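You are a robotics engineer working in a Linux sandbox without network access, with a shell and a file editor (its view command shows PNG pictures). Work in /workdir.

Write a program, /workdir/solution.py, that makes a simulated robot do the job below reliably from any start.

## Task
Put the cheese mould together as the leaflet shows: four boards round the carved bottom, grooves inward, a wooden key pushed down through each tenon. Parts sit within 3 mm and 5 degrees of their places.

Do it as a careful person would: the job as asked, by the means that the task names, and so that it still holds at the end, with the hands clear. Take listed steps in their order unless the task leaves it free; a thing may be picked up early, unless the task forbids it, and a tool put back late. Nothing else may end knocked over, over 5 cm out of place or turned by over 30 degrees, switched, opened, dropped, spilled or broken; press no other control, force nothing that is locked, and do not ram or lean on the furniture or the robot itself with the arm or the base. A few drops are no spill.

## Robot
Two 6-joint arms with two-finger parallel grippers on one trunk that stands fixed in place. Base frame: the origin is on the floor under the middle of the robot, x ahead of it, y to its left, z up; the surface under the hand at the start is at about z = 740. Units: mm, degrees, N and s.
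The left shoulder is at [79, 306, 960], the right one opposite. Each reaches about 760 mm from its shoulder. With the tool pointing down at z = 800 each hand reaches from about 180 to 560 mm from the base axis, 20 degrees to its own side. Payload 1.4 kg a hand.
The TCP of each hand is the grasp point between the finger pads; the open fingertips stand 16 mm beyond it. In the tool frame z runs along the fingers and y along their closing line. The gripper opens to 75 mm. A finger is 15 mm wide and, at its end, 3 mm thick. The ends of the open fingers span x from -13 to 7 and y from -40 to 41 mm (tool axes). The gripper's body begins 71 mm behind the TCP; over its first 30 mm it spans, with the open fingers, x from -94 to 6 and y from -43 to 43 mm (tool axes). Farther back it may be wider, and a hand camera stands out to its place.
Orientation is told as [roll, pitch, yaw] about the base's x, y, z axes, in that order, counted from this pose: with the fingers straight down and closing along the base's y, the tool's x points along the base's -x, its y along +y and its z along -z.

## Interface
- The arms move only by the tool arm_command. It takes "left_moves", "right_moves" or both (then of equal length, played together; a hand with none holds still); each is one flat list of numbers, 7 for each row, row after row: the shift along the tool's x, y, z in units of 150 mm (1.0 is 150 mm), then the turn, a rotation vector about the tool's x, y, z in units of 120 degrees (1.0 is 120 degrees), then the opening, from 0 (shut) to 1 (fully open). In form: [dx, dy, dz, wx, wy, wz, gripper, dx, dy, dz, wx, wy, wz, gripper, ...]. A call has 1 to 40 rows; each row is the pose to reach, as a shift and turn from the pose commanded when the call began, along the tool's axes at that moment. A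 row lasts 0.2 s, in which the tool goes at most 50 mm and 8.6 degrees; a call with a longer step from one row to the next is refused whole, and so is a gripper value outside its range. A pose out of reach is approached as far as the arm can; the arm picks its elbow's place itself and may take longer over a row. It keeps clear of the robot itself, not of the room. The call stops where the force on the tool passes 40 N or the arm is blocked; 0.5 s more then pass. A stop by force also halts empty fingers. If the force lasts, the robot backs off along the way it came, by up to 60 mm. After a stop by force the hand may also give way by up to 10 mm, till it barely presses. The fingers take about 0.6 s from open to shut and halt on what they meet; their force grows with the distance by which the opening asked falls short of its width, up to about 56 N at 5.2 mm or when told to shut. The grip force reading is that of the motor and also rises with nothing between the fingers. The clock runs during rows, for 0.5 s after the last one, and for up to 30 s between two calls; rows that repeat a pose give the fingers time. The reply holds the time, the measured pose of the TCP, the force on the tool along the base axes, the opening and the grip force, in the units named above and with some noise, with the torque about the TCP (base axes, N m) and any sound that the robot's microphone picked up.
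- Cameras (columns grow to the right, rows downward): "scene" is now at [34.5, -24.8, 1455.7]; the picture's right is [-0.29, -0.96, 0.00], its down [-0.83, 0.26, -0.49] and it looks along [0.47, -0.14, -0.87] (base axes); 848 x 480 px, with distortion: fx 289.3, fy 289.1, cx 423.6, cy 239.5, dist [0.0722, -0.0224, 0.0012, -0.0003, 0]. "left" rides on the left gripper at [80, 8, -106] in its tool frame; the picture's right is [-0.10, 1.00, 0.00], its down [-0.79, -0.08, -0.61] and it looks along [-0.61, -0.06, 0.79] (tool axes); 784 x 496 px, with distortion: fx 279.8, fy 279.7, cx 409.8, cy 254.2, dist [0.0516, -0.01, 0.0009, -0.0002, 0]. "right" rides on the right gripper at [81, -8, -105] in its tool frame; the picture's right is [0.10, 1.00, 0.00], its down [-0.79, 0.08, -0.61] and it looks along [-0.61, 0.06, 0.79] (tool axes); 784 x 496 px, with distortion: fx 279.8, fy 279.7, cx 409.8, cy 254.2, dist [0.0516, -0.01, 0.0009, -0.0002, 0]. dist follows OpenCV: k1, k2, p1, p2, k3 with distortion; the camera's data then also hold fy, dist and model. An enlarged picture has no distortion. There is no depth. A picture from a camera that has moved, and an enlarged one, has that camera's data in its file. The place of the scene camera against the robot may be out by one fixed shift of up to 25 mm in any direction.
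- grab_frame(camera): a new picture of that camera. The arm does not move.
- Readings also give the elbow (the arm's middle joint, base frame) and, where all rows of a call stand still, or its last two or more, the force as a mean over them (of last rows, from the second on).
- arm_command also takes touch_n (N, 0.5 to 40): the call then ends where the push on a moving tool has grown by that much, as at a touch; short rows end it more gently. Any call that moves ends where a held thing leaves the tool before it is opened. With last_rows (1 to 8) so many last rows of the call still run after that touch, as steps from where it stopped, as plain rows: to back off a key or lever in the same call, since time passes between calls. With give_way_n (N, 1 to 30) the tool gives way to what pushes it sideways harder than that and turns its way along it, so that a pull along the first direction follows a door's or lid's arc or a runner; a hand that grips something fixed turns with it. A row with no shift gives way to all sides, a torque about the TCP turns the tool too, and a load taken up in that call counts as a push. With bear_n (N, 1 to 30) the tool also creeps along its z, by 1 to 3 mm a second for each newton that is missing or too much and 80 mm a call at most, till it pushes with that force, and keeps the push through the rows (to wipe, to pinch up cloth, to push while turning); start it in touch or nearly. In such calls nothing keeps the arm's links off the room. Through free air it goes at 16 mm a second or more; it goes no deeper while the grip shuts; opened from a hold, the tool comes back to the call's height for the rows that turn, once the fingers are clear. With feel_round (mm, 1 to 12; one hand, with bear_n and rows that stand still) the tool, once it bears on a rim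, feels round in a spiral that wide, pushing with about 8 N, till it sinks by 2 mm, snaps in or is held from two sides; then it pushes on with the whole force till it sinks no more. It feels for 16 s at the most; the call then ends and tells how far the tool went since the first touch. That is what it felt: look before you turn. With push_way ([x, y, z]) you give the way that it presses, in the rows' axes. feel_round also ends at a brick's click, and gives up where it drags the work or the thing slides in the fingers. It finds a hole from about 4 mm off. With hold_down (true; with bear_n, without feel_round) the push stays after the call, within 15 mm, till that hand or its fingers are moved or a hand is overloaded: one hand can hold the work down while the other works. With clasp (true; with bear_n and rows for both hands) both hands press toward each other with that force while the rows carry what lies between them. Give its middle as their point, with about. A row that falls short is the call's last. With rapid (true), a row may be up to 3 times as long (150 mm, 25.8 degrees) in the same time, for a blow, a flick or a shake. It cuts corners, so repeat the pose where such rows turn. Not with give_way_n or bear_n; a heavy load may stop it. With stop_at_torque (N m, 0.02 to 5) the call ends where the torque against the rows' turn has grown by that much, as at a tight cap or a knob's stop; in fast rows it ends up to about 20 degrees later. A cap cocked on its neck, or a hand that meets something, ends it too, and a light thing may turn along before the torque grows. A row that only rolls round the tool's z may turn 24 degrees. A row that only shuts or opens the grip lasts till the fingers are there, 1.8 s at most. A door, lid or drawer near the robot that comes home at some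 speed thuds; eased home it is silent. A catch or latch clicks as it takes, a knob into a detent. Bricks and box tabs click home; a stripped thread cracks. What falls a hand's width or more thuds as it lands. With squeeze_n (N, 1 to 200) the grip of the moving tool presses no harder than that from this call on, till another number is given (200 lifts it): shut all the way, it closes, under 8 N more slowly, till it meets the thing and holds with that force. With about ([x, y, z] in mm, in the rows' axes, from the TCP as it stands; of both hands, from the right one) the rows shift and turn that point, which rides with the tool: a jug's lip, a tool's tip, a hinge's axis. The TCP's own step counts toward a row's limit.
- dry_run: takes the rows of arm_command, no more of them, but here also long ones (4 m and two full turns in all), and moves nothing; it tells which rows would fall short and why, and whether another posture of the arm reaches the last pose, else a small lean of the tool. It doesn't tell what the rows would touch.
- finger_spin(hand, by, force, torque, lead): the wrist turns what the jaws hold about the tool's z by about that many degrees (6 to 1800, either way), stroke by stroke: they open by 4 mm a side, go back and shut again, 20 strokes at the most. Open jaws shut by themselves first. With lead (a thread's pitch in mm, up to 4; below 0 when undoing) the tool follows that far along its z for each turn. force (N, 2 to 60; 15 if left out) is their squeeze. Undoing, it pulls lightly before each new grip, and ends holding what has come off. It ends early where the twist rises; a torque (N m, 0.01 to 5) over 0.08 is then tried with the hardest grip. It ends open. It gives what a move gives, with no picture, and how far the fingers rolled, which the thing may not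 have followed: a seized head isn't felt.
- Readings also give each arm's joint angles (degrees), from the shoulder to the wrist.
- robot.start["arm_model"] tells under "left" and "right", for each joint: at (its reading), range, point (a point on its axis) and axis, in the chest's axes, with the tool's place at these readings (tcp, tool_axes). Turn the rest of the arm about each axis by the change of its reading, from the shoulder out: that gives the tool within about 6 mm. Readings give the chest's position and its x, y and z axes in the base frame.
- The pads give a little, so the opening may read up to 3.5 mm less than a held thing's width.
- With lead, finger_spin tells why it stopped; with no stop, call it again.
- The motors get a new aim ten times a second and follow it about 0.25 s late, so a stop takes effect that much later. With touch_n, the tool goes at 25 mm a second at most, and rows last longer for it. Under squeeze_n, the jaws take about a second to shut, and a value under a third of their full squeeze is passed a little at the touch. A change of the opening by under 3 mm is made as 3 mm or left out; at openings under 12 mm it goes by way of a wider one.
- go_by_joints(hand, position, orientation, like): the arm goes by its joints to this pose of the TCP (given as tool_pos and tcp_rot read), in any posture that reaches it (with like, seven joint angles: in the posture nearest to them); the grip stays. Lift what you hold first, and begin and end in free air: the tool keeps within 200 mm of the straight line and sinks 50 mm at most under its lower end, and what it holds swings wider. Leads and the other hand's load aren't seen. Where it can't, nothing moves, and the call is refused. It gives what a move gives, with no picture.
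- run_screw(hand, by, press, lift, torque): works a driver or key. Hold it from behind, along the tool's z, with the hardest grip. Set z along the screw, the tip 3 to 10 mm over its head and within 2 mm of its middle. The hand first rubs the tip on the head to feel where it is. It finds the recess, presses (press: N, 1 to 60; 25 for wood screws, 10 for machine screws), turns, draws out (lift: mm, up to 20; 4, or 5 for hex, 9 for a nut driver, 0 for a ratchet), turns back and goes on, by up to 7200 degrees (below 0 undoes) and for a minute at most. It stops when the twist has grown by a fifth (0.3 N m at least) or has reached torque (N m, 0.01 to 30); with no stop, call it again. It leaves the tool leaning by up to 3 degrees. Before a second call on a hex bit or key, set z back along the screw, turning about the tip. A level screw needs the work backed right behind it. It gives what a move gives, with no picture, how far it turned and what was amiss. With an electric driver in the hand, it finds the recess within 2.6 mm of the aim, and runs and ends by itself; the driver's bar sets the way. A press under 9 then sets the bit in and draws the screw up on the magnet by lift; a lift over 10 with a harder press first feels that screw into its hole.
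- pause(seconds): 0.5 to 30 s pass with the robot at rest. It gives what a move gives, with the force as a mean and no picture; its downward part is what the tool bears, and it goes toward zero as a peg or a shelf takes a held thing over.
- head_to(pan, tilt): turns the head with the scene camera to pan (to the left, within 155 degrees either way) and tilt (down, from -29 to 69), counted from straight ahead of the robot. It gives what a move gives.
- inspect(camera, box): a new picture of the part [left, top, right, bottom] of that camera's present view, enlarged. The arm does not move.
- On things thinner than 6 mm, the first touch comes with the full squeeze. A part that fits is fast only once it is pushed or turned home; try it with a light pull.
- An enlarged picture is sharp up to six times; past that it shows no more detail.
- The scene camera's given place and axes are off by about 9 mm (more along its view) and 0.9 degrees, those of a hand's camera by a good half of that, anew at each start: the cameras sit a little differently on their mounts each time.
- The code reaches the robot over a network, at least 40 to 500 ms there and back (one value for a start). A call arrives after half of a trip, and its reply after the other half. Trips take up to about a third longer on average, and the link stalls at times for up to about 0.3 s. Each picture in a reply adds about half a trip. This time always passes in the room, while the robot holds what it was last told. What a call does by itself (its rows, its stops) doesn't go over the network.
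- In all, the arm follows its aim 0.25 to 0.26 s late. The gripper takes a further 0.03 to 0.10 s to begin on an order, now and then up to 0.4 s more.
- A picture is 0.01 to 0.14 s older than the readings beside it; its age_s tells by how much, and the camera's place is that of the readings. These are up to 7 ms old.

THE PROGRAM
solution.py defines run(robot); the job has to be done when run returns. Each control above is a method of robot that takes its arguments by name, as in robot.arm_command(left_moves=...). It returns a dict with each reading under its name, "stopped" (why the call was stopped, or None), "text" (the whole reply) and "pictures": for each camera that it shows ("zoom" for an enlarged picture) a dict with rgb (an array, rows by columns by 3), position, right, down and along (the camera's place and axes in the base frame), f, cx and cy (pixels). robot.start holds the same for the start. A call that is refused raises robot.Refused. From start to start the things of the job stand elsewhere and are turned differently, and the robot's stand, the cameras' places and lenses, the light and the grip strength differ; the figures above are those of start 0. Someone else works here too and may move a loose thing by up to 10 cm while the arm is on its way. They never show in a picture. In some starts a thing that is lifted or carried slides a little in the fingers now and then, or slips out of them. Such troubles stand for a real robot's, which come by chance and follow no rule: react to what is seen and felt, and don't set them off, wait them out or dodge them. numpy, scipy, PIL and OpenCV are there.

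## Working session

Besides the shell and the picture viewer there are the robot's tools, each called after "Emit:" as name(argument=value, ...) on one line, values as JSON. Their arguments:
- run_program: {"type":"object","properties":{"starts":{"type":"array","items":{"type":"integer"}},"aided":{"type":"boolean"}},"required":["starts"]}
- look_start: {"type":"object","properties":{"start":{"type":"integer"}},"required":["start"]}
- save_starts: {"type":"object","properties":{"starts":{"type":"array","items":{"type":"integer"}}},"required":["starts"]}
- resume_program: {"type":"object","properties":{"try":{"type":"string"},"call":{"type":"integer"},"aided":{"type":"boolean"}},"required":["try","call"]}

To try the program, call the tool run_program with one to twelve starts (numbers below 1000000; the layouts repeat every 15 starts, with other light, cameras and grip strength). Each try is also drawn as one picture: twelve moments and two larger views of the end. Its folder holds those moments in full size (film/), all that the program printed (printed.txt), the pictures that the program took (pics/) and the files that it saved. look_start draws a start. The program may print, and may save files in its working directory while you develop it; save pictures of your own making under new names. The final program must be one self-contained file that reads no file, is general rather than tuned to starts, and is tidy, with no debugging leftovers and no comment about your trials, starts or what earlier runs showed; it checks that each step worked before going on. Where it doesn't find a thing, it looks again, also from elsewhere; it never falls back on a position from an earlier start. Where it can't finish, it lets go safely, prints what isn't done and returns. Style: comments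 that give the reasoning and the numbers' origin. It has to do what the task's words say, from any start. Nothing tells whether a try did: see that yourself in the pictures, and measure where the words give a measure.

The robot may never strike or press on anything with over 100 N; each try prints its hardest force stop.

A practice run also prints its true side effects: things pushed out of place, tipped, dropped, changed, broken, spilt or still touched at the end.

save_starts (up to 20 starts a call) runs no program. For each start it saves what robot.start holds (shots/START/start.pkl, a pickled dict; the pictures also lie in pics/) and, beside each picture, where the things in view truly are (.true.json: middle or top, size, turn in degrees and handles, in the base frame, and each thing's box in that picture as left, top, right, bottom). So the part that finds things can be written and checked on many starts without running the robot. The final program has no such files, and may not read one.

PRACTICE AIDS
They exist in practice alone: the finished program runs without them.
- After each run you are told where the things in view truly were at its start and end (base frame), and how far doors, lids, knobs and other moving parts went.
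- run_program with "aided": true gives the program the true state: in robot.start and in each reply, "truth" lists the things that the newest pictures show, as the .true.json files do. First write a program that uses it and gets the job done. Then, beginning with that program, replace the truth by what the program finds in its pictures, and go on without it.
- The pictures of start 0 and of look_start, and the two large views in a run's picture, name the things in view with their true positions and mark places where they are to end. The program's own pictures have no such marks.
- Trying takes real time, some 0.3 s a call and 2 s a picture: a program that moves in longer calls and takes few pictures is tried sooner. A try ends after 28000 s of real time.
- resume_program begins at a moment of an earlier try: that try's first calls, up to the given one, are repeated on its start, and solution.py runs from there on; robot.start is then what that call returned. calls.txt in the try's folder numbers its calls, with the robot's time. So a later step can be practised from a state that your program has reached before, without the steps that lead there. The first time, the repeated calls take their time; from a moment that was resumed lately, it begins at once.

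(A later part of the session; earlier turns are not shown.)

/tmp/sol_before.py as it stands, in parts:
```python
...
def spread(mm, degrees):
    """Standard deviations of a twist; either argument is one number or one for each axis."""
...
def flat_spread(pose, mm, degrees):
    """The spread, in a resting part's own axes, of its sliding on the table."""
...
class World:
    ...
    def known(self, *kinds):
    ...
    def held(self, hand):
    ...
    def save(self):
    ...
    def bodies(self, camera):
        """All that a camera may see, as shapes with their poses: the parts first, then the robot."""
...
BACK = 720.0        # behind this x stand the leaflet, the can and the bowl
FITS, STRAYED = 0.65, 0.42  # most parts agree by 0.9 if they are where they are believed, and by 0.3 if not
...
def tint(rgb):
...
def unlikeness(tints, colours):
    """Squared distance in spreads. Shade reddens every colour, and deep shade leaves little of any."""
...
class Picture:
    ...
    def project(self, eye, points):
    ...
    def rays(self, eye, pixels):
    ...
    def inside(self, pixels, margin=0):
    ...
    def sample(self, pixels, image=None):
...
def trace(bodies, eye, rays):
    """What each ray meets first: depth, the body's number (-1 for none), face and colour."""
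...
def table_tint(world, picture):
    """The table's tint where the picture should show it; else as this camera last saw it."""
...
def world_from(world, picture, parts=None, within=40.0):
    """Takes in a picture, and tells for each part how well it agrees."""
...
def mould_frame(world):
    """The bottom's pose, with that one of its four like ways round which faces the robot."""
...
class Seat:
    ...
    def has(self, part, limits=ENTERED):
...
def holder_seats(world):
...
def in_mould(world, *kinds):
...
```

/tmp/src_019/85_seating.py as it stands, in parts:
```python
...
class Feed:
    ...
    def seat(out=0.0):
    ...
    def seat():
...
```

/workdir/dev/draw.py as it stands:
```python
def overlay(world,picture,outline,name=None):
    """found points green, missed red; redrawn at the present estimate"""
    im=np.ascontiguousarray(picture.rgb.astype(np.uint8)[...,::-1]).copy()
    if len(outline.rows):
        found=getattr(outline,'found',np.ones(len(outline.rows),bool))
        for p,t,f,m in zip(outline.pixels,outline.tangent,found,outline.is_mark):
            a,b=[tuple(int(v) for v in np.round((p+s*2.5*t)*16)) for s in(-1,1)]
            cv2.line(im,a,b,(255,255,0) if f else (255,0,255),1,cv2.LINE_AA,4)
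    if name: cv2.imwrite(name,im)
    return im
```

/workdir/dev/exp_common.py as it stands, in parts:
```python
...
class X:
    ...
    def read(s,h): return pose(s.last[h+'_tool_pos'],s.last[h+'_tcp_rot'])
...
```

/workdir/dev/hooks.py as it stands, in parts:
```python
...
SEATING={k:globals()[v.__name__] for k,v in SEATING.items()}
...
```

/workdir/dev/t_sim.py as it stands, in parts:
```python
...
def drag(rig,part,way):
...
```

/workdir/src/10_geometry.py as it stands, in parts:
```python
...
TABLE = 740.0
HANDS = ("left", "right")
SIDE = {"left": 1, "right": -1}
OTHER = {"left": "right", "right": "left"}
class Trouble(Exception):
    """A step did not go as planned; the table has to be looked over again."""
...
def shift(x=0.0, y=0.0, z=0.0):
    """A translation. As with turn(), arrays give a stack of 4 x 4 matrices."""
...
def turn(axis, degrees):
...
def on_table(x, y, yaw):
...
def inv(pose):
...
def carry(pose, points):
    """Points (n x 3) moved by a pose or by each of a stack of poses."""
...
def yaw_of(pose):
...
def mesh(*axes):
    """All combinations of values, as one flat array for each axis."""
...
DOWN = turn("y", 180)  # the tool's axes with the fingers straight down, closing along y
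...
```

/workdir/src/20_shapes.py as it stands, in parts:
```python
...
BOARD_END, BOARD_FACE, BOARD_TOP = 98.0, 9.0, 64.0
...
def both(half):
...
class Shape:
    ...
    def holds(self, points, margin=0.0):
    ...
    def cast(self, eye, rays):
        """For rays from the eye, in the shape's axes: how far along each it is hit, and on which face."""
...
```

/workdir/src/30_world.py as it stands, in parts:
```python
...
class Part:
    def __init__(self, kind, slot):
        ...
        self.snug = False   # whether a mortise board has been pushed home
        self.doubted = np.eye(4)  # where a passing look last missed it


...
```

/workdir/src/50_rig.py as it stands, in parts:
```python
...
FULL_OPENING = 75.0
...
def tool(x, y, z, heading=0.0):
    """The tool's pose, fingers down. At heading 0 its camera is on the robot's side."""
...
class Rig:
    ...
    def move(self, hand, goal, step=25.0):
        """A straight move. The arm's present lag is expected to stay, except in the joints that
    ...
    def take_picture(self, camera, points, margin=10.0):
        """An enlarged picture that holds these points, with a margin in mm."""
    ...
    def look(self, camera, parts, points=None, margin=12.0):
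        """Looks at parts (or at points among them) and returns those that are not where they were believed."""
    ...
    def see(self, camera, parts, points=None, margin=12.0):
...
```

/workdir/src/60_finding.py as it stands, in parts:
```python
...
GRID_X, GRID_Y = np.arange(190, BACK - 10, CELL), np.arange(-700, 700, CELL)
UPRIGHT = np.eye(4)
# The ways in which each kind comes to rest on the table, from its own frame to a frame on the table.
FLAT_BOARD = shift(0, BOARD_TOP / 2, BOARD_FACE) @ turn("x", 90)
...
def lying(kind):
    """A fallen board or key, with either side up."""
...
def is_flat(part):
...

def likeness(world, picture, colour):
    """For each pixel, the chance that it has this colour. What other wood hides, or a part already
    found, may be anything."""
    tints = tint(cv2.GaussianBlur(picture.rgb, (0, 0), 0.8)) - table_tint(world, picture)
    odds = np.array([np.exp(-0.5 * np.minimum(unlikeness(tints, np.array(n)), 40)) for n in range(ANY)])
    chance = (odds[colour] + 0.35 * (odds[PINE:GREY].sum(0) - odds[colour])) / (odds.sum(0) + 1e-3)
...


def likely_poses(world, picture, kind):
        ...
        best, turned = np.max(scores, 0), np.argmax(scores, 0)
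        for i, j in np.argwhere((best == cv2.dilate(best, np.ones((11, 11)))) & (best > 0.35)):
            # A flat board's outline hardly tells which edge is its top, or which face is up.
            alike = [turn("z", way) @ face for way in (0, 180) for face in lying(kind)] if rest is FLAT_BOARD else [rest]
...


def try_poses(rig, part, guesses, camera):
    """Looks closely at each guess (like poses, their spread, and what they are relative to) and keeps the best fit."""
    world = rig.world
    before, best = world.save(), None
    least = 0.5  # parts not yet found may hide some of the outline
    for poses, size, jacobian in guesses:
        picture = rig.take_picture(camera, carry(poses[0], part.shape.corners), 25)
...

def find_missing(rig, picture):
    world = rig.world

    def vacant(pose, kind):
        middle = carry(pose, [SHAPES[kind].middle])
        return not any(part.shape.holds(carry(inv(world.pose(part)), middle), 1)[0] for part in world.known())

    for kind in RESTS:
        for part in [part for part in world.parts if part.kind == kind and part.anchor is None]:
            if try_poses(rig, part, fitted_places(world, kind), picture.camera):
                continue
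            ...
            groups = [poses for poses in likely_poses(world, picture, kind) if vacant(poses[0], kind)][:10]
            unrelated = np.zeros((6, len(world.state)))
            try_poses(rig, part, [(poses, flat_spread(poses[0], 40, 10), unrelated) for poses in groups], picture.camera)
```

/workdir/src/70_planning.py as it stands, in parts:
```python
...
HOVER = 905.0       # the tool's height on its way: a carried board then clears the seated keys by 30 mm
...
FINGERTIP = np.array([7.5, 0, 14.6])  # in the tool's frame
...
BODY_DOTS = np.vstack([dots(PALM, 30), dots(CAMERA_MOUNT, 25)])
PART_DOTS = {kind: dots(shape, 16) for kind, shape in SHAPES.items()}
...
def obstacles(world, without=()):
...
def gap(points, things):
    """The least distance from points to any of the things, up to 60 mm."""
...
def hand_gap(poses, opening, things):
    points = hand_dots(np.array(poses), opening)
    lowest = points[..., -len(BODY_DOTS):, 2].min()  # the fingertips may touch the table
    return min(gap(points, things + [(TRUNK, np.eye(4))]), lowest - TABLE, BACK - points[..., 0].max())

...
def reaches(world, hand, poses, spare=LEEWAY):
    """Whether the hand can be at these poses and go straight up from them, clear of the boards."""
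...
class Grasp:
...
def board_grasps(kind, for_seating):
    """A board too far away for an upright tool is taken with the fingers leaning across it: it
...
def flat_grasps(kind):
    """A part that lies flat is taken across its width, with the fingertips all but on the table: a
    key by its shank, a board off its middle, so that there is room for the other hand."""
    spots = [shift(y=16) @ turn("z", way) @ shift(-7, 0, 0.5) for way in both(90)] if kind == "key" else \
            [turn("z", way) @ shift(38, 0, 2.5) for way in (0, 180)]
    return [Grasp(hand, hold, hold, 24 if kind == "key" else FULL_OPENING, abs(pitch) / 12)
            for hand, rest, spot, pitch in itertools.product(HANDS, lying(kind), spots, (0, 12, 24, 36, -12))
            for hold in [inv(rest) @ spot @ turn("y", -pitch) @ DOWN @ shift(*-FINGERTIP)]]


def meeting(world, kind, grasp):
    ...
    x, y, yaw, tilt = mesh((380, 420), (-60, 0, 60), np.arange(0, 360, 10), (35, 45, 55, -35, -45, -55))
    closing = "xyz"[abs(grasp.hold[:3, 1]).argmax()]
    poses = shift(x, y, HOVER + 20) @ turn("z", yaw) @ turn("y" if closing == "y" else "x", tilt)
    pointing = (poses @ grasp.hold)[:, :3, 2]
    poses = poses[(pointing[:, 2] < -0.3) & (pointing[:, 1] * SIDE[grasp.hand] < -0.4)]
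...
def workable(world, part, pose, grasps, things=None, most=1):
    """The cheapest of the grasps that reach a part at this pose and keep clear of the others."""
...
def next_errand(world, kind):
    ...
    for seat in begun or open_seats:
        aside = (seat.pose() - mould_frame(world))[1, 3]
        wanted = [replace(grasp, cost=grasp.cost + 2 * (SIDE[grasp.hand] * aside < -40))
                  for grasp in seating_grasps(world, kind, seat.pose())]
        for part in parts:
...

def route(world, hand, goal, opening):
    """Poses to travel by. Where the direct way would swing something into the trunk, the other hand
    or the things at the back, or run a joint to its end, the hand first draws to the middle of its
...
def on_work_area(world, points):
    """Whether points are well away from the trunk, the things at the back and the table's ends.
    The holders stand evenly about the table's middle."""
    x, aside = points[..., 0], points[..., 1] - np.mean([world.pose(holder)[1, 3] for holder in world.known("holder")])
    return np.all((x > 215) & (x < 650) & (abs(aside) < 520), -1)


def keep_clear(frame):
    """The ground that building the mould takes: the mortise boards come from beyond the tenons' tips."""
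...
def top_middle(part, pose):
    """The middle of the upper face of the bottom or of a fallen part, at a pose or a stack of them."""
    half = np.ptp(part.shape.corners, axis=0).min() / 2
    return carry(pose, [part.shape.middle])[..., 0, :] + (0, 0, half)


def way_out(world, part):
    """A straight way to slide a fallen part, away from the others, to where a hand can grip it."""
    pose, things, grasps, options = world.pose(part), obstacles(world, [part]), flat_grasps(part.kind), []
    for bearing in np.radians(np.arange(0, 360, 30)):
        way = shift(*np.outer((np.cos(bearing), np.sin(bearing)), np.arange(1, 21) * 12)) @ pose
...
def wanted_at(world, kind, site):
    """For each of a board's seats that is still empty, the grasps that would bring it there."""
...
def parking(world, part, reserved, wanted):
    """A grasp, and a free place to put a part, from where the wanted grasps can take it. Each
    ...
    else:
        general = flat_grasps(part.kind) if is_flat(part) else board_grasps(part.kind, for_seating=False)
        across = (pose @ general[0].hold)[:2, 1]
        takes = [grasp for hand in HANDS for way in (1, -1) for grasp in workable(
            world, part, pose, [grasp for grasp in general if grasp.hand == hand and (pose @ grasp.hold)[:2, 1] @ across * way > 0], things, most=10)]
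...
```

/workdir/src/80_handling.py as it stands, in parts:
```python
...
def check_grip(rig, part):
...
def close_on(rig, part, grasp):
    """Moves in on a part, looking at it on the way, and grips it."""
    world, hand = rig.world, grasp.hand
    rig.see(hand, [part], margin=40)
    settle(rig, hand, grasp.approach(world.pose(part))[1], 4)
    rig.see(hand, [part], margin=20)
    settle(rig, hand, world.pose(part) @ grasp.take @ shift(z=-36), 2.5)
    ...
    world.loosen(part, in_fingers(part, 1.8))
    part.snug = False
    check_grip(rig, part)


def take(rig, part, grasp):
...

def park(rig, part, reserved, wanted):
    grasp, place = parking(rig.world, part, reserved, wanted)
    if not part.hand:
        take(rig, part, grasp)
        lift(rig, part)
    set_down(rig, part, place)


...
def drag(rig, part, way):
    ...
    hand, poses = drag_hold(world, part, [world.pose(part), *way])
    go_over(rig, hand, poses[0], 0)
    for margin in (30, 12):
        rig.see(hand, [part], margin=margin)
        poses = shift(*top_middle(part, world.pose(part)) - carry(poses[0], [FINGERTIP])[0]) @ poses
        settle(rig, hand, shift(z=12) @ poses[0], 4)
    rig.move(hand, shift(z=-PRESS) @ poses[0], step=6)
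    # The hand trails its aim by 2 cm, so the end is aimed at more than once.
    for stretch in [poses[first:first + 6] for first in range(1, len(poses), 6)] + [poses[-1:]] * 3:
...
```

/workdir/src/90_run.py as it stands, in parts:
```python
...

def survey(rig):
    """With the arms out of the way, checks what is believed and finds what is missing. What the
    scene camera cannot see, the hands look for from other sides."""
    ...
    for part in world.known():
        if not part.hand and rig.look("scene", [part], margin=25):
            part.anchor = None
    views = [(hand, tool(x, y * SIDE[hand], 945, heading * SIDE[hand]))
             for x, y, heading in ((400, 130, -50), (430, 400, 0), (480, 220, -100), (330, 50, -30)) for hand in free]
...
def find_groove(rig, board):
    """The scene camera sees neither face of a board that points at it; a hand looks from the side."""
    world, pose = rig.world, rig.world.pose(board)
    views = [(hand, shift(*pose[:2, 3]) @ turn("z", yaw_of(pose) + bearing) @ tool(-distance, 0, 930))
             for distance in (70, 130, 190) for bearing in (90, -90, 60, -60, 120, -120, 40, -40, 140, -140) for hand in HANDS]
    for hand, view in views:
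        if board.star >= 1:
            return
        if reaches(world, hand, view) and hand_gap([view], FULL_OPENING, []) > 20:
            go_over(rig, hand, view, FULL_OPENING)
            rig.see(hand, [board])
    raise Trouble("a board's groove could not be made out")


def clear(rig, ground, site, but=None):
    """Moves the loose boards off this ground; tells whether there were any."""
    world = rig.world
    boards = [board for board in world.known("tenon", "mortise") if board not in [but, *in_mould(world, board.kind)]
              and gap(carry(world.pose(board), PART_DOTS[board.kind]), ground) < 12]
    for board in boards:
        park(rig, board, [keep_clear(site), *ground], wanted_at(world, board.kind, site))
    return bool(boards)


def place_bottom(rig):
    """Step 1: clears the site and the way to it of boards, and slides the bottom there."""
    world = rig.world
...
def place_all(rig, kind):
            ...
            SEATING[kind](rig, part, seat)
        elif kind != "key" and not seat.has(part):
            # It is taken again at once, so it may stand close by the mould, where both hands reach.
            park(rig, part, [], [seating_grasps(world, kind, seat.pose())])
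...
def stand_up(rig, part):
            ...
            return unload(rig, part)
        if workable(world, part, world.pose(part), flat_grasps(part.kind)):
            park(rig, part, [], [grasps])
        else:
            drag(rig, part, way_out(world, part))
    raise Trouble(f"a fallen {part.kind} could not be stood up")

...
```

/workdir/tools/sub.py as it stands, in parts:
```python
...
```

```bash
cd /workdir; cat > /tmp/e1.py <<'E'
exec(open('/workdir/tools/sub.py').read())
sub(70,'''    closing = "xyz"[abs(grasp.hold[:3, 1]).argmax()]
    poses = shift(x, y, HOVER + 20) @ turn("z", yaw) @ turn("y" if closing == "y" else "x", tilt)
''','''    poses = shift(x, y, HOVER + 20) @ turn("z", yaw) @ turn("y" if abs(grasp.hold[1, 1]) > 0.5 else "x", tilt)
''')
sub(30,'''        self.doubted = np.eye(4)  # where a passing look last missed it
''','''        self.misses = 0     # how often in a row a hand has gone for it in vain
        self.doubted = np.eye(4)  # where a passing look last missed it
''')
# --- finding
sub(60,'''def likeness(world, picture, colour):
    """For each pixel, the chance that it has this colour. What other wood hides, or a part already
    found, may be anything."""
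    tints = tint(cv2.GaussianBlur(picture.rgb, (0, 0), 0.8)) - table_tint(world, picture)
''','''def aside(world, points):
    """How far points are from the table's middle line, about which the two holders stand evenly."""
    holders = [world.pose(holder)[1, 3] for holder in world.known("holder")]
    return abs(points[..., 1] - np.mean(holders)) if len(holders) == 2 else np.zeros(points.shape[:-1])


def smooth_tints(world, picture):
    return tint(cv2.GaussianBlur(picture.rgb, (0, 0), 0.8)) - table_tint(world, picture)


def likeness(world, picture, colour):
    """For each pixel, the chance that it has this colour. What other wood hides, or a part already
    found, may be anything."""
    tints = smooth_tints(world, picture)
''')
sub(60,'''UPRIGHT = np.eye(4)
''','''TABLE_END = 600.0  # from the middle line; 35 mm farther the floor begins, whose planks look like the parts
UPRIGHT = np.eye(4)
''')
sub(60,'''        for i, j in np.argwhere((best == cv2.dilate(best, np.ones((11, 11)))) & (best > 0.35)):
''','''        for i, j in np.argwhere((best == cv2.dilate(best, np.ones((11, 11)))) & (best > 0.35) & (aside(world, ground) < TABLE_END)):
''')
sub(60,'''def try_poses(rig, part, guesses, camera):
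    """Looks closely at each guess (like poses, their spread, and what they are relative to) and keeps the best fit."""
    world = rig.world
    before, best = world.save(), None
    least = 0.5  # parts not yet found may hide some of the outline
    for poses''','''def try_poses(rig, part, guesses, camera, least=0.5):
    """Looks closely at each guess (like poses, their spread, and what they are relative to) and keeps
    the best fit. Little agreement is asked for, as parts not yet found may hide some of the outline."""
    world = rig.world
    before, best = world.save(), None
    for poses''')
sub(60,'''        for part in [part for part in world.parts if part.kind == kind and part.anchor is None]:
''','''        for part in [part for part in world.parts if part.kind == kind and part.anchor is None and not is_elusive(part)]:
''')
sub(60,'''            unrelated = np.zeros((6, len(world.state)))
            try_poses(rig, part, [(poses, flat_spread(poses[0], 40, 10), unrelated) for poses in groups], picture.camera)
''','''            try_poses(rig, part, [(poses, flat_spread(poses[0], 40, 10), unrelated(world)) for poses in groups], picture.camera)


class Sight:
    """What a picture shows of a lost part: where its colour is, though the known things foretell another."""

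    def __init__(self, world, picture, colour):
        self.picture, self.eye, tints = picture, world.camera(picture.camera)[0], smooth_tints(world, picture)
        self.rays = picture.rays(self.eye, np.column_stack(mesh(*map(np.arange, picture.size))))
        depth, _, _, foretold = [each.reshape(tints.shape[:2]) for each in trace(world.bodies(picture.camera), self.eye, self.rays)]
        odds = np.minimum(unlikeness(tints, foretold), 25) - unlikeness(tints, colour)
        self.depth, self.evidence = np.float32(depth), np.float32(np.tanh(odds / 8))

    def blot(self, world, radius):
        """Points along the line of sight to the largest such patch over the table, or None."""
        ground = self.eye[:3, 3] + self.rays * self.depth.reshape(-1, 1)
        on_top = (ground[:, 0] > GRID_X[0]) & (aside(world, ground) < TABLE_END)
        patches = np.float32((self.evidence > 0.5) & on_top.reshape(self.depth.shape))
        patches = cv2.GaussianBlur(patches, (0, 0), radius / 3 * self.picture.focal / np.median(self.depth))
        ray = self.rays[patches.argmax()]
        heights = TABLE + np.linspace(0, BOARD_TOP + 20, 30)
        return self.eye[:3, 3] + np.outer(heights - self.eye[2, 3], ray / ray[2]) if patches.max() > 0.1 else None

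    def support(self, points):
        """For each set of points, from -1 to 1, how well they fall on the colour. Hidden ones count as 0."""
        pixels, depth = self.picture.project(self.eye, points)
        seen = self.picture.inside(pixels) & (depth < self.picture.sample(pixels, self.depth) + 3)
        return np.mean(self.picture.sample(pixels, self.evidence) * seen, -1)


def tumbled_poses(shape, sights, middles):
    """The pose, any way up, that puts a shape inside its patch in all the sights, and that pose
    turned over in the three ways that hardly change its outline. The best tenth of many poses
    is kept and scattered anew, ever more finely."""
    random, count = np.random.default_rng(0), 4000
    filling = random.uniform(shape.corners.min(0), shape.corners.max(0), (250, 3))
    filling = filling[shape.holds(filling)] - shape.middle
    poses = shift(*random.choice(middles, count).T)
    poses[:, :3, :3] = Rotation.from_quat(random.normal(size=(count, 4))).as_matrix()
    for scatter in np.geomspace(0.3, 0.01, 30):
        nudges = shift(*random.normal(0, scatter * shape.radius / 2, (3, count)))
        nudges[:, :3, :3] = Rotation.from_rotvec(random.normal(0, scatter, (count, 3))).as_matrix()
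        poses = poses @ nudges
        ranks = np.argsort(-sum(sight.support(carry(poses, filling)) for sight in sights))
        poses = poses[ranks[:count // 10].repeat(10)]
    return poses[0] @ np.array([UPRIGHT] + [turn(axis, 180) for axis in "xyz"]) @ shift(*-shape.middle)
''')
sub(60,'''def find_missing(rig, picture):
''','''def unrelated(world):
    return np.zeros((6, len(world.state)))


def is_elusive(part):
    """A part that a hand has missed twice probably does not rest in any of the usual ways."""
    return part.misses > 1 and part.kind != "bottom"


def find_missing(rig, picture):
''')
# --- planning
sub(70,'''    lowest = points[..., -len(BODY_DOTS):, 2].min()  # the fingertips may touch the table
    return min(''','''    if points[..., 2].min() < TABLE - 2:  # the fingertips may just touch the table
        return 0.0
    lowest = points[..., -len(BODY_DOTS):, 2].min()
    return min(''')
sub(70,'''    """A part that lies flat is taken across its width, with the fingertips all but on the table: a
    key by its shank, a board off its middle, so that there is room for the other hand."""
    spots = [shift(y=16) @ turn("z", way) @ shift(-7, 0, 0.5) for way in both(90)] if kind == "key" else \\
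            [turn("z", way) @ shift(38, 0, 2.5) for way in (0, 180)]
    return [Grasp(hand, hold, hold, 24 if kind == "key" else FULL_OPENING, abs(pitch) / 12)
            for hand, rest, spot, pitch in itertools.product(HANDS, lying(kind), spots, (0, 12, 24, 36, -12))
            for hold in [inv(rest) @ spot @ turn("y", -pitch) @ DOWN @ shift(*-FINGERTIP)]]
''','''    """A fallen part is taken across its width, with the fingertips all but on what it lies on: a
    key by its shank, a board off its middle, so that there is room for the other hand."""
    if kind == "key":
        opening, spots = 24, [shift(y=16) @ turn("z", way) @ shift(-7, 0, z) for way in both(90) for z in (0.5, 2.5)]
    else:
        opening, spots = FULL_OPENING, [turn("z", way) @ shift(38, 0, 2.5) for way in (0, 180)]
    return [Grasp(hand, hold, hold, opening, abs(pitch) / 12)
            for hand, rest, spot, pitch in itertools.product(HANDS, lying(kind), spots, (0, 12, 24, 36, -12))
            for hold in [inv(rest) @ spot @ turn("y", -pitch) @ DOWN @ shift(*-FINGERTIP)]]


def moving_grasps(part):
    """Those by which a part can be put elsewhere on the table. An upright key would not stand there."""
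    if is_flat(part):
        return flat_grasps(part.kind)
    return [] if part.kind == "key" else board_grasps(part.kind, for_seating=False)
''')
sub(70,'''    """Whether points are well away from the trunk, the things at the back and the table's ends.
    The holders stand evenly about the table's middle."""
    x, aside = points[..., 0], points[..., 1] - np.mean([world.pose(holder)[1, 3] for holder in world.known("holder")])
    return np.all((x > 215) & (x < 650) & (abs(aside) < 520), -1)
''','''    """Whether points are well away from the trunk, the things at the back and the table's ends."""
    return np.all((points[..., 0] > 215) & (points[..., 0] < BACK - 70) & (aside(world, points) < TABLE_END - 80), -1)
''')
sub(70,'''        aside = (seat.pose() - mould_frame(world))[1, 3]
        wanted = [replace(grasp, cost=grasp.cost + 2 * (SIDE[grasp.hand] * aside < -40))
''','''        leftward = (seat.pose() - mould_frame(world))[1, 3]
        wanted = [replace(grasp, cost=grasp.cost + 2 * (SIDE[grasp.hand] * leftward < -40))
''')
sub(70,'''    """The middle of the upper face of the bottom or of a fallen part, at a pose or a stack of them."""
    half = np.ptp(part.shape.corners, axis=0).min() / 2
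    return carry(pose, [part.shape.middle])[..., 0, :] + (0, 0, half)
''','''    """The point of a part's upper side that is over its middle, at a pose or a stack of them."""
    up, middle = part.anchor[2, :3], part.shape.middle
    return carry(pose, [middle + up * (200 - part.shape.cast(middle + 200 * up, -up[None])[0])])[..., 0, :]
''')
sub(70,'''    """A straight way to slide a fallen part, away from the others, to where a hand can grip it."""
    pose, things, grasps, options = world.pose(part), obstacles(world, [part]), flat_grasps(part.kind), []
''','''    """A straight way to slide a part, away from the others, to where a hand can grip it."""
    pose, things, grasps, options = world.pose(part), obstacles(world, [part]), moving_grasps(part), []
''')
sub(70,'''        general = flat_grasps(part.kind) if is_flat(part) else board_grasps(part.kind, for_seating=False)
        across = (pose @ general[0].hold)[:2, 1]
''','''        general = moving_grasps(part)
        across = (pose @ workable(world, part, pose, general)[0].hold)[:2, 1]
''')
sub(70,'''def route(world, hand, goal, opening):
''','''def side_views(world, pose):
    """Hands and their poses that look at something from either side of its x axis, the squarest first."""
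    for bearing in (90, -90, 60, -60, 120, -120, 40, -40, 140, -140):
        for distance, hand in itertools.product((70, 130, 190), HANDS):
            view = shift(*pose[:2, 3]) @ turn("z", yaw_of(pose) + bearing) @ tool(-distance, 0, 930)
            if not world.held(hand) and reaches(world, hand, view) and hand_gap([view], FULL_OPENING, []) > 20:
                yield hand, view
                break


def route(world, hand, goal, opening):
''')
# --- handling
sub(80,'''    world, hand = rig.world, grasp.hand
    rig.see(hand, [part], margin=40)
''','''    world, hand = rig.world, grasp.hand
    part.misses += 1
    rig.see(hand, [part], margin=40)
''')
sub(80,'''    part.snug = False
    check_grip(rig, part)
''','''    part.snug = False
    check_grip(rig, part)
    part.misses = 0
''')
sub(80,'''def park(rig, part, reserved, wanted):
    grasp, place = parking(rig.world, part, reserved, wanted)
''','''def park(rig, part, reserved, wanted):
    """Puts a part on a free place. One that cannot be gripped where it is, is only slid clear."""
    world = rig.world
    if not part.hand and not workable(world, part, world.pose(part), moving_grasps(part)):
        return drag(rig, part, way_out(world, part))
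    grasp, place = parking(world, part, reserved, wanted)
''')
sub(80,'''    go_over(rig, hand, poses[0], 0)
    for margin in (30, 12):
''','''    go_over(rig, hand, poses[0], 0)
    part.misses += 1
    for margin in (30, 12):
''')
sub(80,'''    rig.move(hand, shift(z=-PRESS) @ poses[0], step=6)
''','''    part.misses = 0
    rig.move(hand, shift(z=-PRESS) @ poses[0], step=6)
''')
# --- run
sub(90,'''        if not part.hand and rig.look("scene", [part], margin=25):
            part.anchor = None
''','''        if not part.hand and (is_elusive(part) or rig.look("scene", [part], margin=25)):
            part.anchor = None
''')
sub(90,'''        find_missing(rig, picture)
    if missing := [part.kind for part in world.parts if part.anchor is None]:
        raise Trouble("not found: " + ", ".join(missing))
''','''        find_missing(rig, picture)
        lost = [part for part in world.parts if part.anchor is None and part.kind in SEATING]
        if lost and rig.calibrated == set(HANDS):
            find_tumbled(rig, lost[0], picture)
    if lost := [part for part in world.parts if part.anchor is None]:
        for part in lost:
            part.misses = 0
        raise Trouble("not found: " + ", ".join(part.kind for part in lost))
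''')
sub(90,'''def survey(rig):
''','''def find_tumbled(rig, part, picture):
    """A part that has slipped may also lean on another, or stand on it. If the picture shows its
    colour somewhere, that place is looked at from two more sides."""
    world, shape = rig.world, part.shape
    middles = Sight(world, picture, shape.colour).blot(world, shape.radius)
    if middles is None:
        return

    def sight(camera):
        return Sight(world, rig.take_picture(camera, middles, 1.6 * shape.radius), shape.colour)

    sights, camera = [sight(picture.camera)], picture.camera
    x, y = middles.mean(0)[:2]
    bearing = np.degrees(np.arctan2(*(middles[0] - middles[-1])[1::-1]))
    for camera, view in itertools.islice(side_views(world, on_table(x, y, bearing)), 2):
        rest(rig, OTHER[camera])
        go_to(rig, camera, view, FULL_OPENING)
        world_from(world, rig.take_picture(camera, middles, 200))
        sights.append(sight(camera))
    if try_poses(rig, part, [(tumbled_poses(shape, sights, middles), spread(4, 6), unrelated(world))], camera, FITS):
        part.misses = 0


def survey(rig):
''')
sub(90,'''    world, pose = rig.world, rig.world.pose(board)
    views = [(hand, shift(*pose[:2, 3]) @ turn("z", yaw_of(pose) + bearing) @ tool(-distance, 0, 930))
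             for distance in (70, 130, 190) for bearing in (90, -90, 60, -60, 120, -120, 40, -40, 140, -140) for hand in HANDS]
    for hand, view in views:
        if board.star >= 1:
            return
        if reaches(world, hand, view) and hand_gap([view], FULL_OPENING, []) > 20:
            go_over(rig, hand, view, FULL_OPENING)
            rig.see(hand, [board])
    raise Trouble("a board's groove could not be made out")
''','''    for hand, view in side_views(rig.world, rig.world.pose(board)):
        if board.star < 1:
            go_over(rig, hand, view, FULL_OPENING)
            rig.see(hand, [board])
    if board.star < 1:
        raise Trouble("a board's groove could not be made out")
''')
sub(90,'''    """Moves the loose boards off this ground; tells whether there were any."""
    world = rig.world
    boards = [board for board in world.known("tenon", "mortise") if board not in [but, *in_mould(world, board.kind)]
              and gap(carry(world.pose(board), PART_DOTS[board.kind]), ground) < 12]
    for board in boards:
        park(rig, board, [keep_clear(site), *ground], wanted_at(world, board.kind, site))
    return bool(boards)
''','''    """Moves the loose boards off this ground; tells whether there were any."""
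    world = rig.world
    for moves in range(8):
        boards = [board for board in world.known("tenon", "mortise") if board not in [but, *in_mould(world, board.kind)]
                  and gap(carry(world.pose(board), PART_DOTS[board.kind]), ground) < 12]
        if not boards:
            return moves > 0
        board = max(boards, key=lambda board: len(workable(world, board, world.pose(board), moving_grasps(board))))
        park(rig, board, [keep_clear(site), *ground], wanted_at(world, board.kind, site))
    raise Trouble("a board stays in the way")
''')
sub(90,'''        elif kind != "key" and not seat.has(part):
''','''        elif not any(hole.has(part) for hole in [seat, *holder_seats(world)]):
''')
sub(90,'''        if workable(world, part, world.pose(part), flat_grasps(part.kind)):
            park(rig, part, [], [grasps])
        else:
            drag(rig, part, way_out(world, part))
''','''        park(rig, part, [], [grasps])
''')
E
python3 /tmp/e1.py; grep -h "FIND_GROOVE" -A3 logs/029*.txt | grep -c "mv "; grep -n "def cast" -A3 src/20_shapes.py
```

```text
24
69:    def cast(self, eye, rays):
70-        """For rays from the eye, in the shape's axes: how far along each it is hit, and on which face."""
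71-        depth, face = np.full(len(rays), np.inf), np.zeros(len(rays), int)
72-        offset = self.middle - eye
```

```bash
cd /workdir; ls; ls src dev tools backup logs; wc -l src/*; cat tools/dev.sh; cat tools/build.py
```

```text
backup
dev
logs
pics
runs
shots
solution.py
src
start0
tools
backup:
src_026
src_029
src_031
src_032

dev:
a_lag.py
a_lag2.py
ba0.pkl
ba1.pkl
ck.py
draw.py
exp_common.py
exp_drop.py
exp_lag.py
exp_search.py
exp_survey.py
hooks.py
lib.py
measure.py
plot.py
replay.py
resume.txt
sil.py
t_agree.py
t_agree2.py
t_find.py
t_fit.py
t_like.py
t_loop.py
t_out.py
t_plan.py
t_route.py
t_sim.py
t_stray.py
t_trunk.py
t_views.py

logs:
029_start100.txt
029_start102.txt
029_start103.txt
029_start104.txt
029_start105.txt
029_start106.txt
029_start107.txt
029_start108.txt
029_start109.txt
029_start110.txt
029_start111.txt
029_start99.txt
030_start100.txt
031_start105.txt
032_start112.txt
032_start113.txt
032_start114.txt
032_start115.txt
032_start116.txt
032_start117.txt

src:
10_geometry.py
20_shapes.py
30_world.py
40_seeing.py
50_rig.py
55_mould.py
60_finding.py
70_planning.py
80_handling.py
85_seating.py
90_run.py

tools:
build.py
dev.sh
sheet.py
steps.sh
sub.py
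   146 src/10_geometry.py
   167 src/20_shapes.py
   189 src/30_world.py
   264 src/40_seeing.py
   160 src/50_rig.py
    76 src/55_mould.py
   187 src/60_finding.py
   404 src/70_planning.py
   211 src/80_handling.py
   199 src/85_seating.py
   236 src/90_run.py
  2239 total
#!/bin/sh
cd /workdir; python3 tools/build.py dev/draw.py dev/hooks.py "$@"
"""build.py [extra dev files...]: concatenates src/*.py (+ extras) into solution.py"""
import glob,sys
extra=sys.argv[1:]
s=''.join(open(f).read() for f in sorted(glob.glob('/workdir/src/*.py')))
for f in extra: s+='\n\n'+open(f).read()
open('/workdir/solution.py','w').write(s)
compile(s,'solution.py','exec'); print(len(s.splitlines()),'lines')
```

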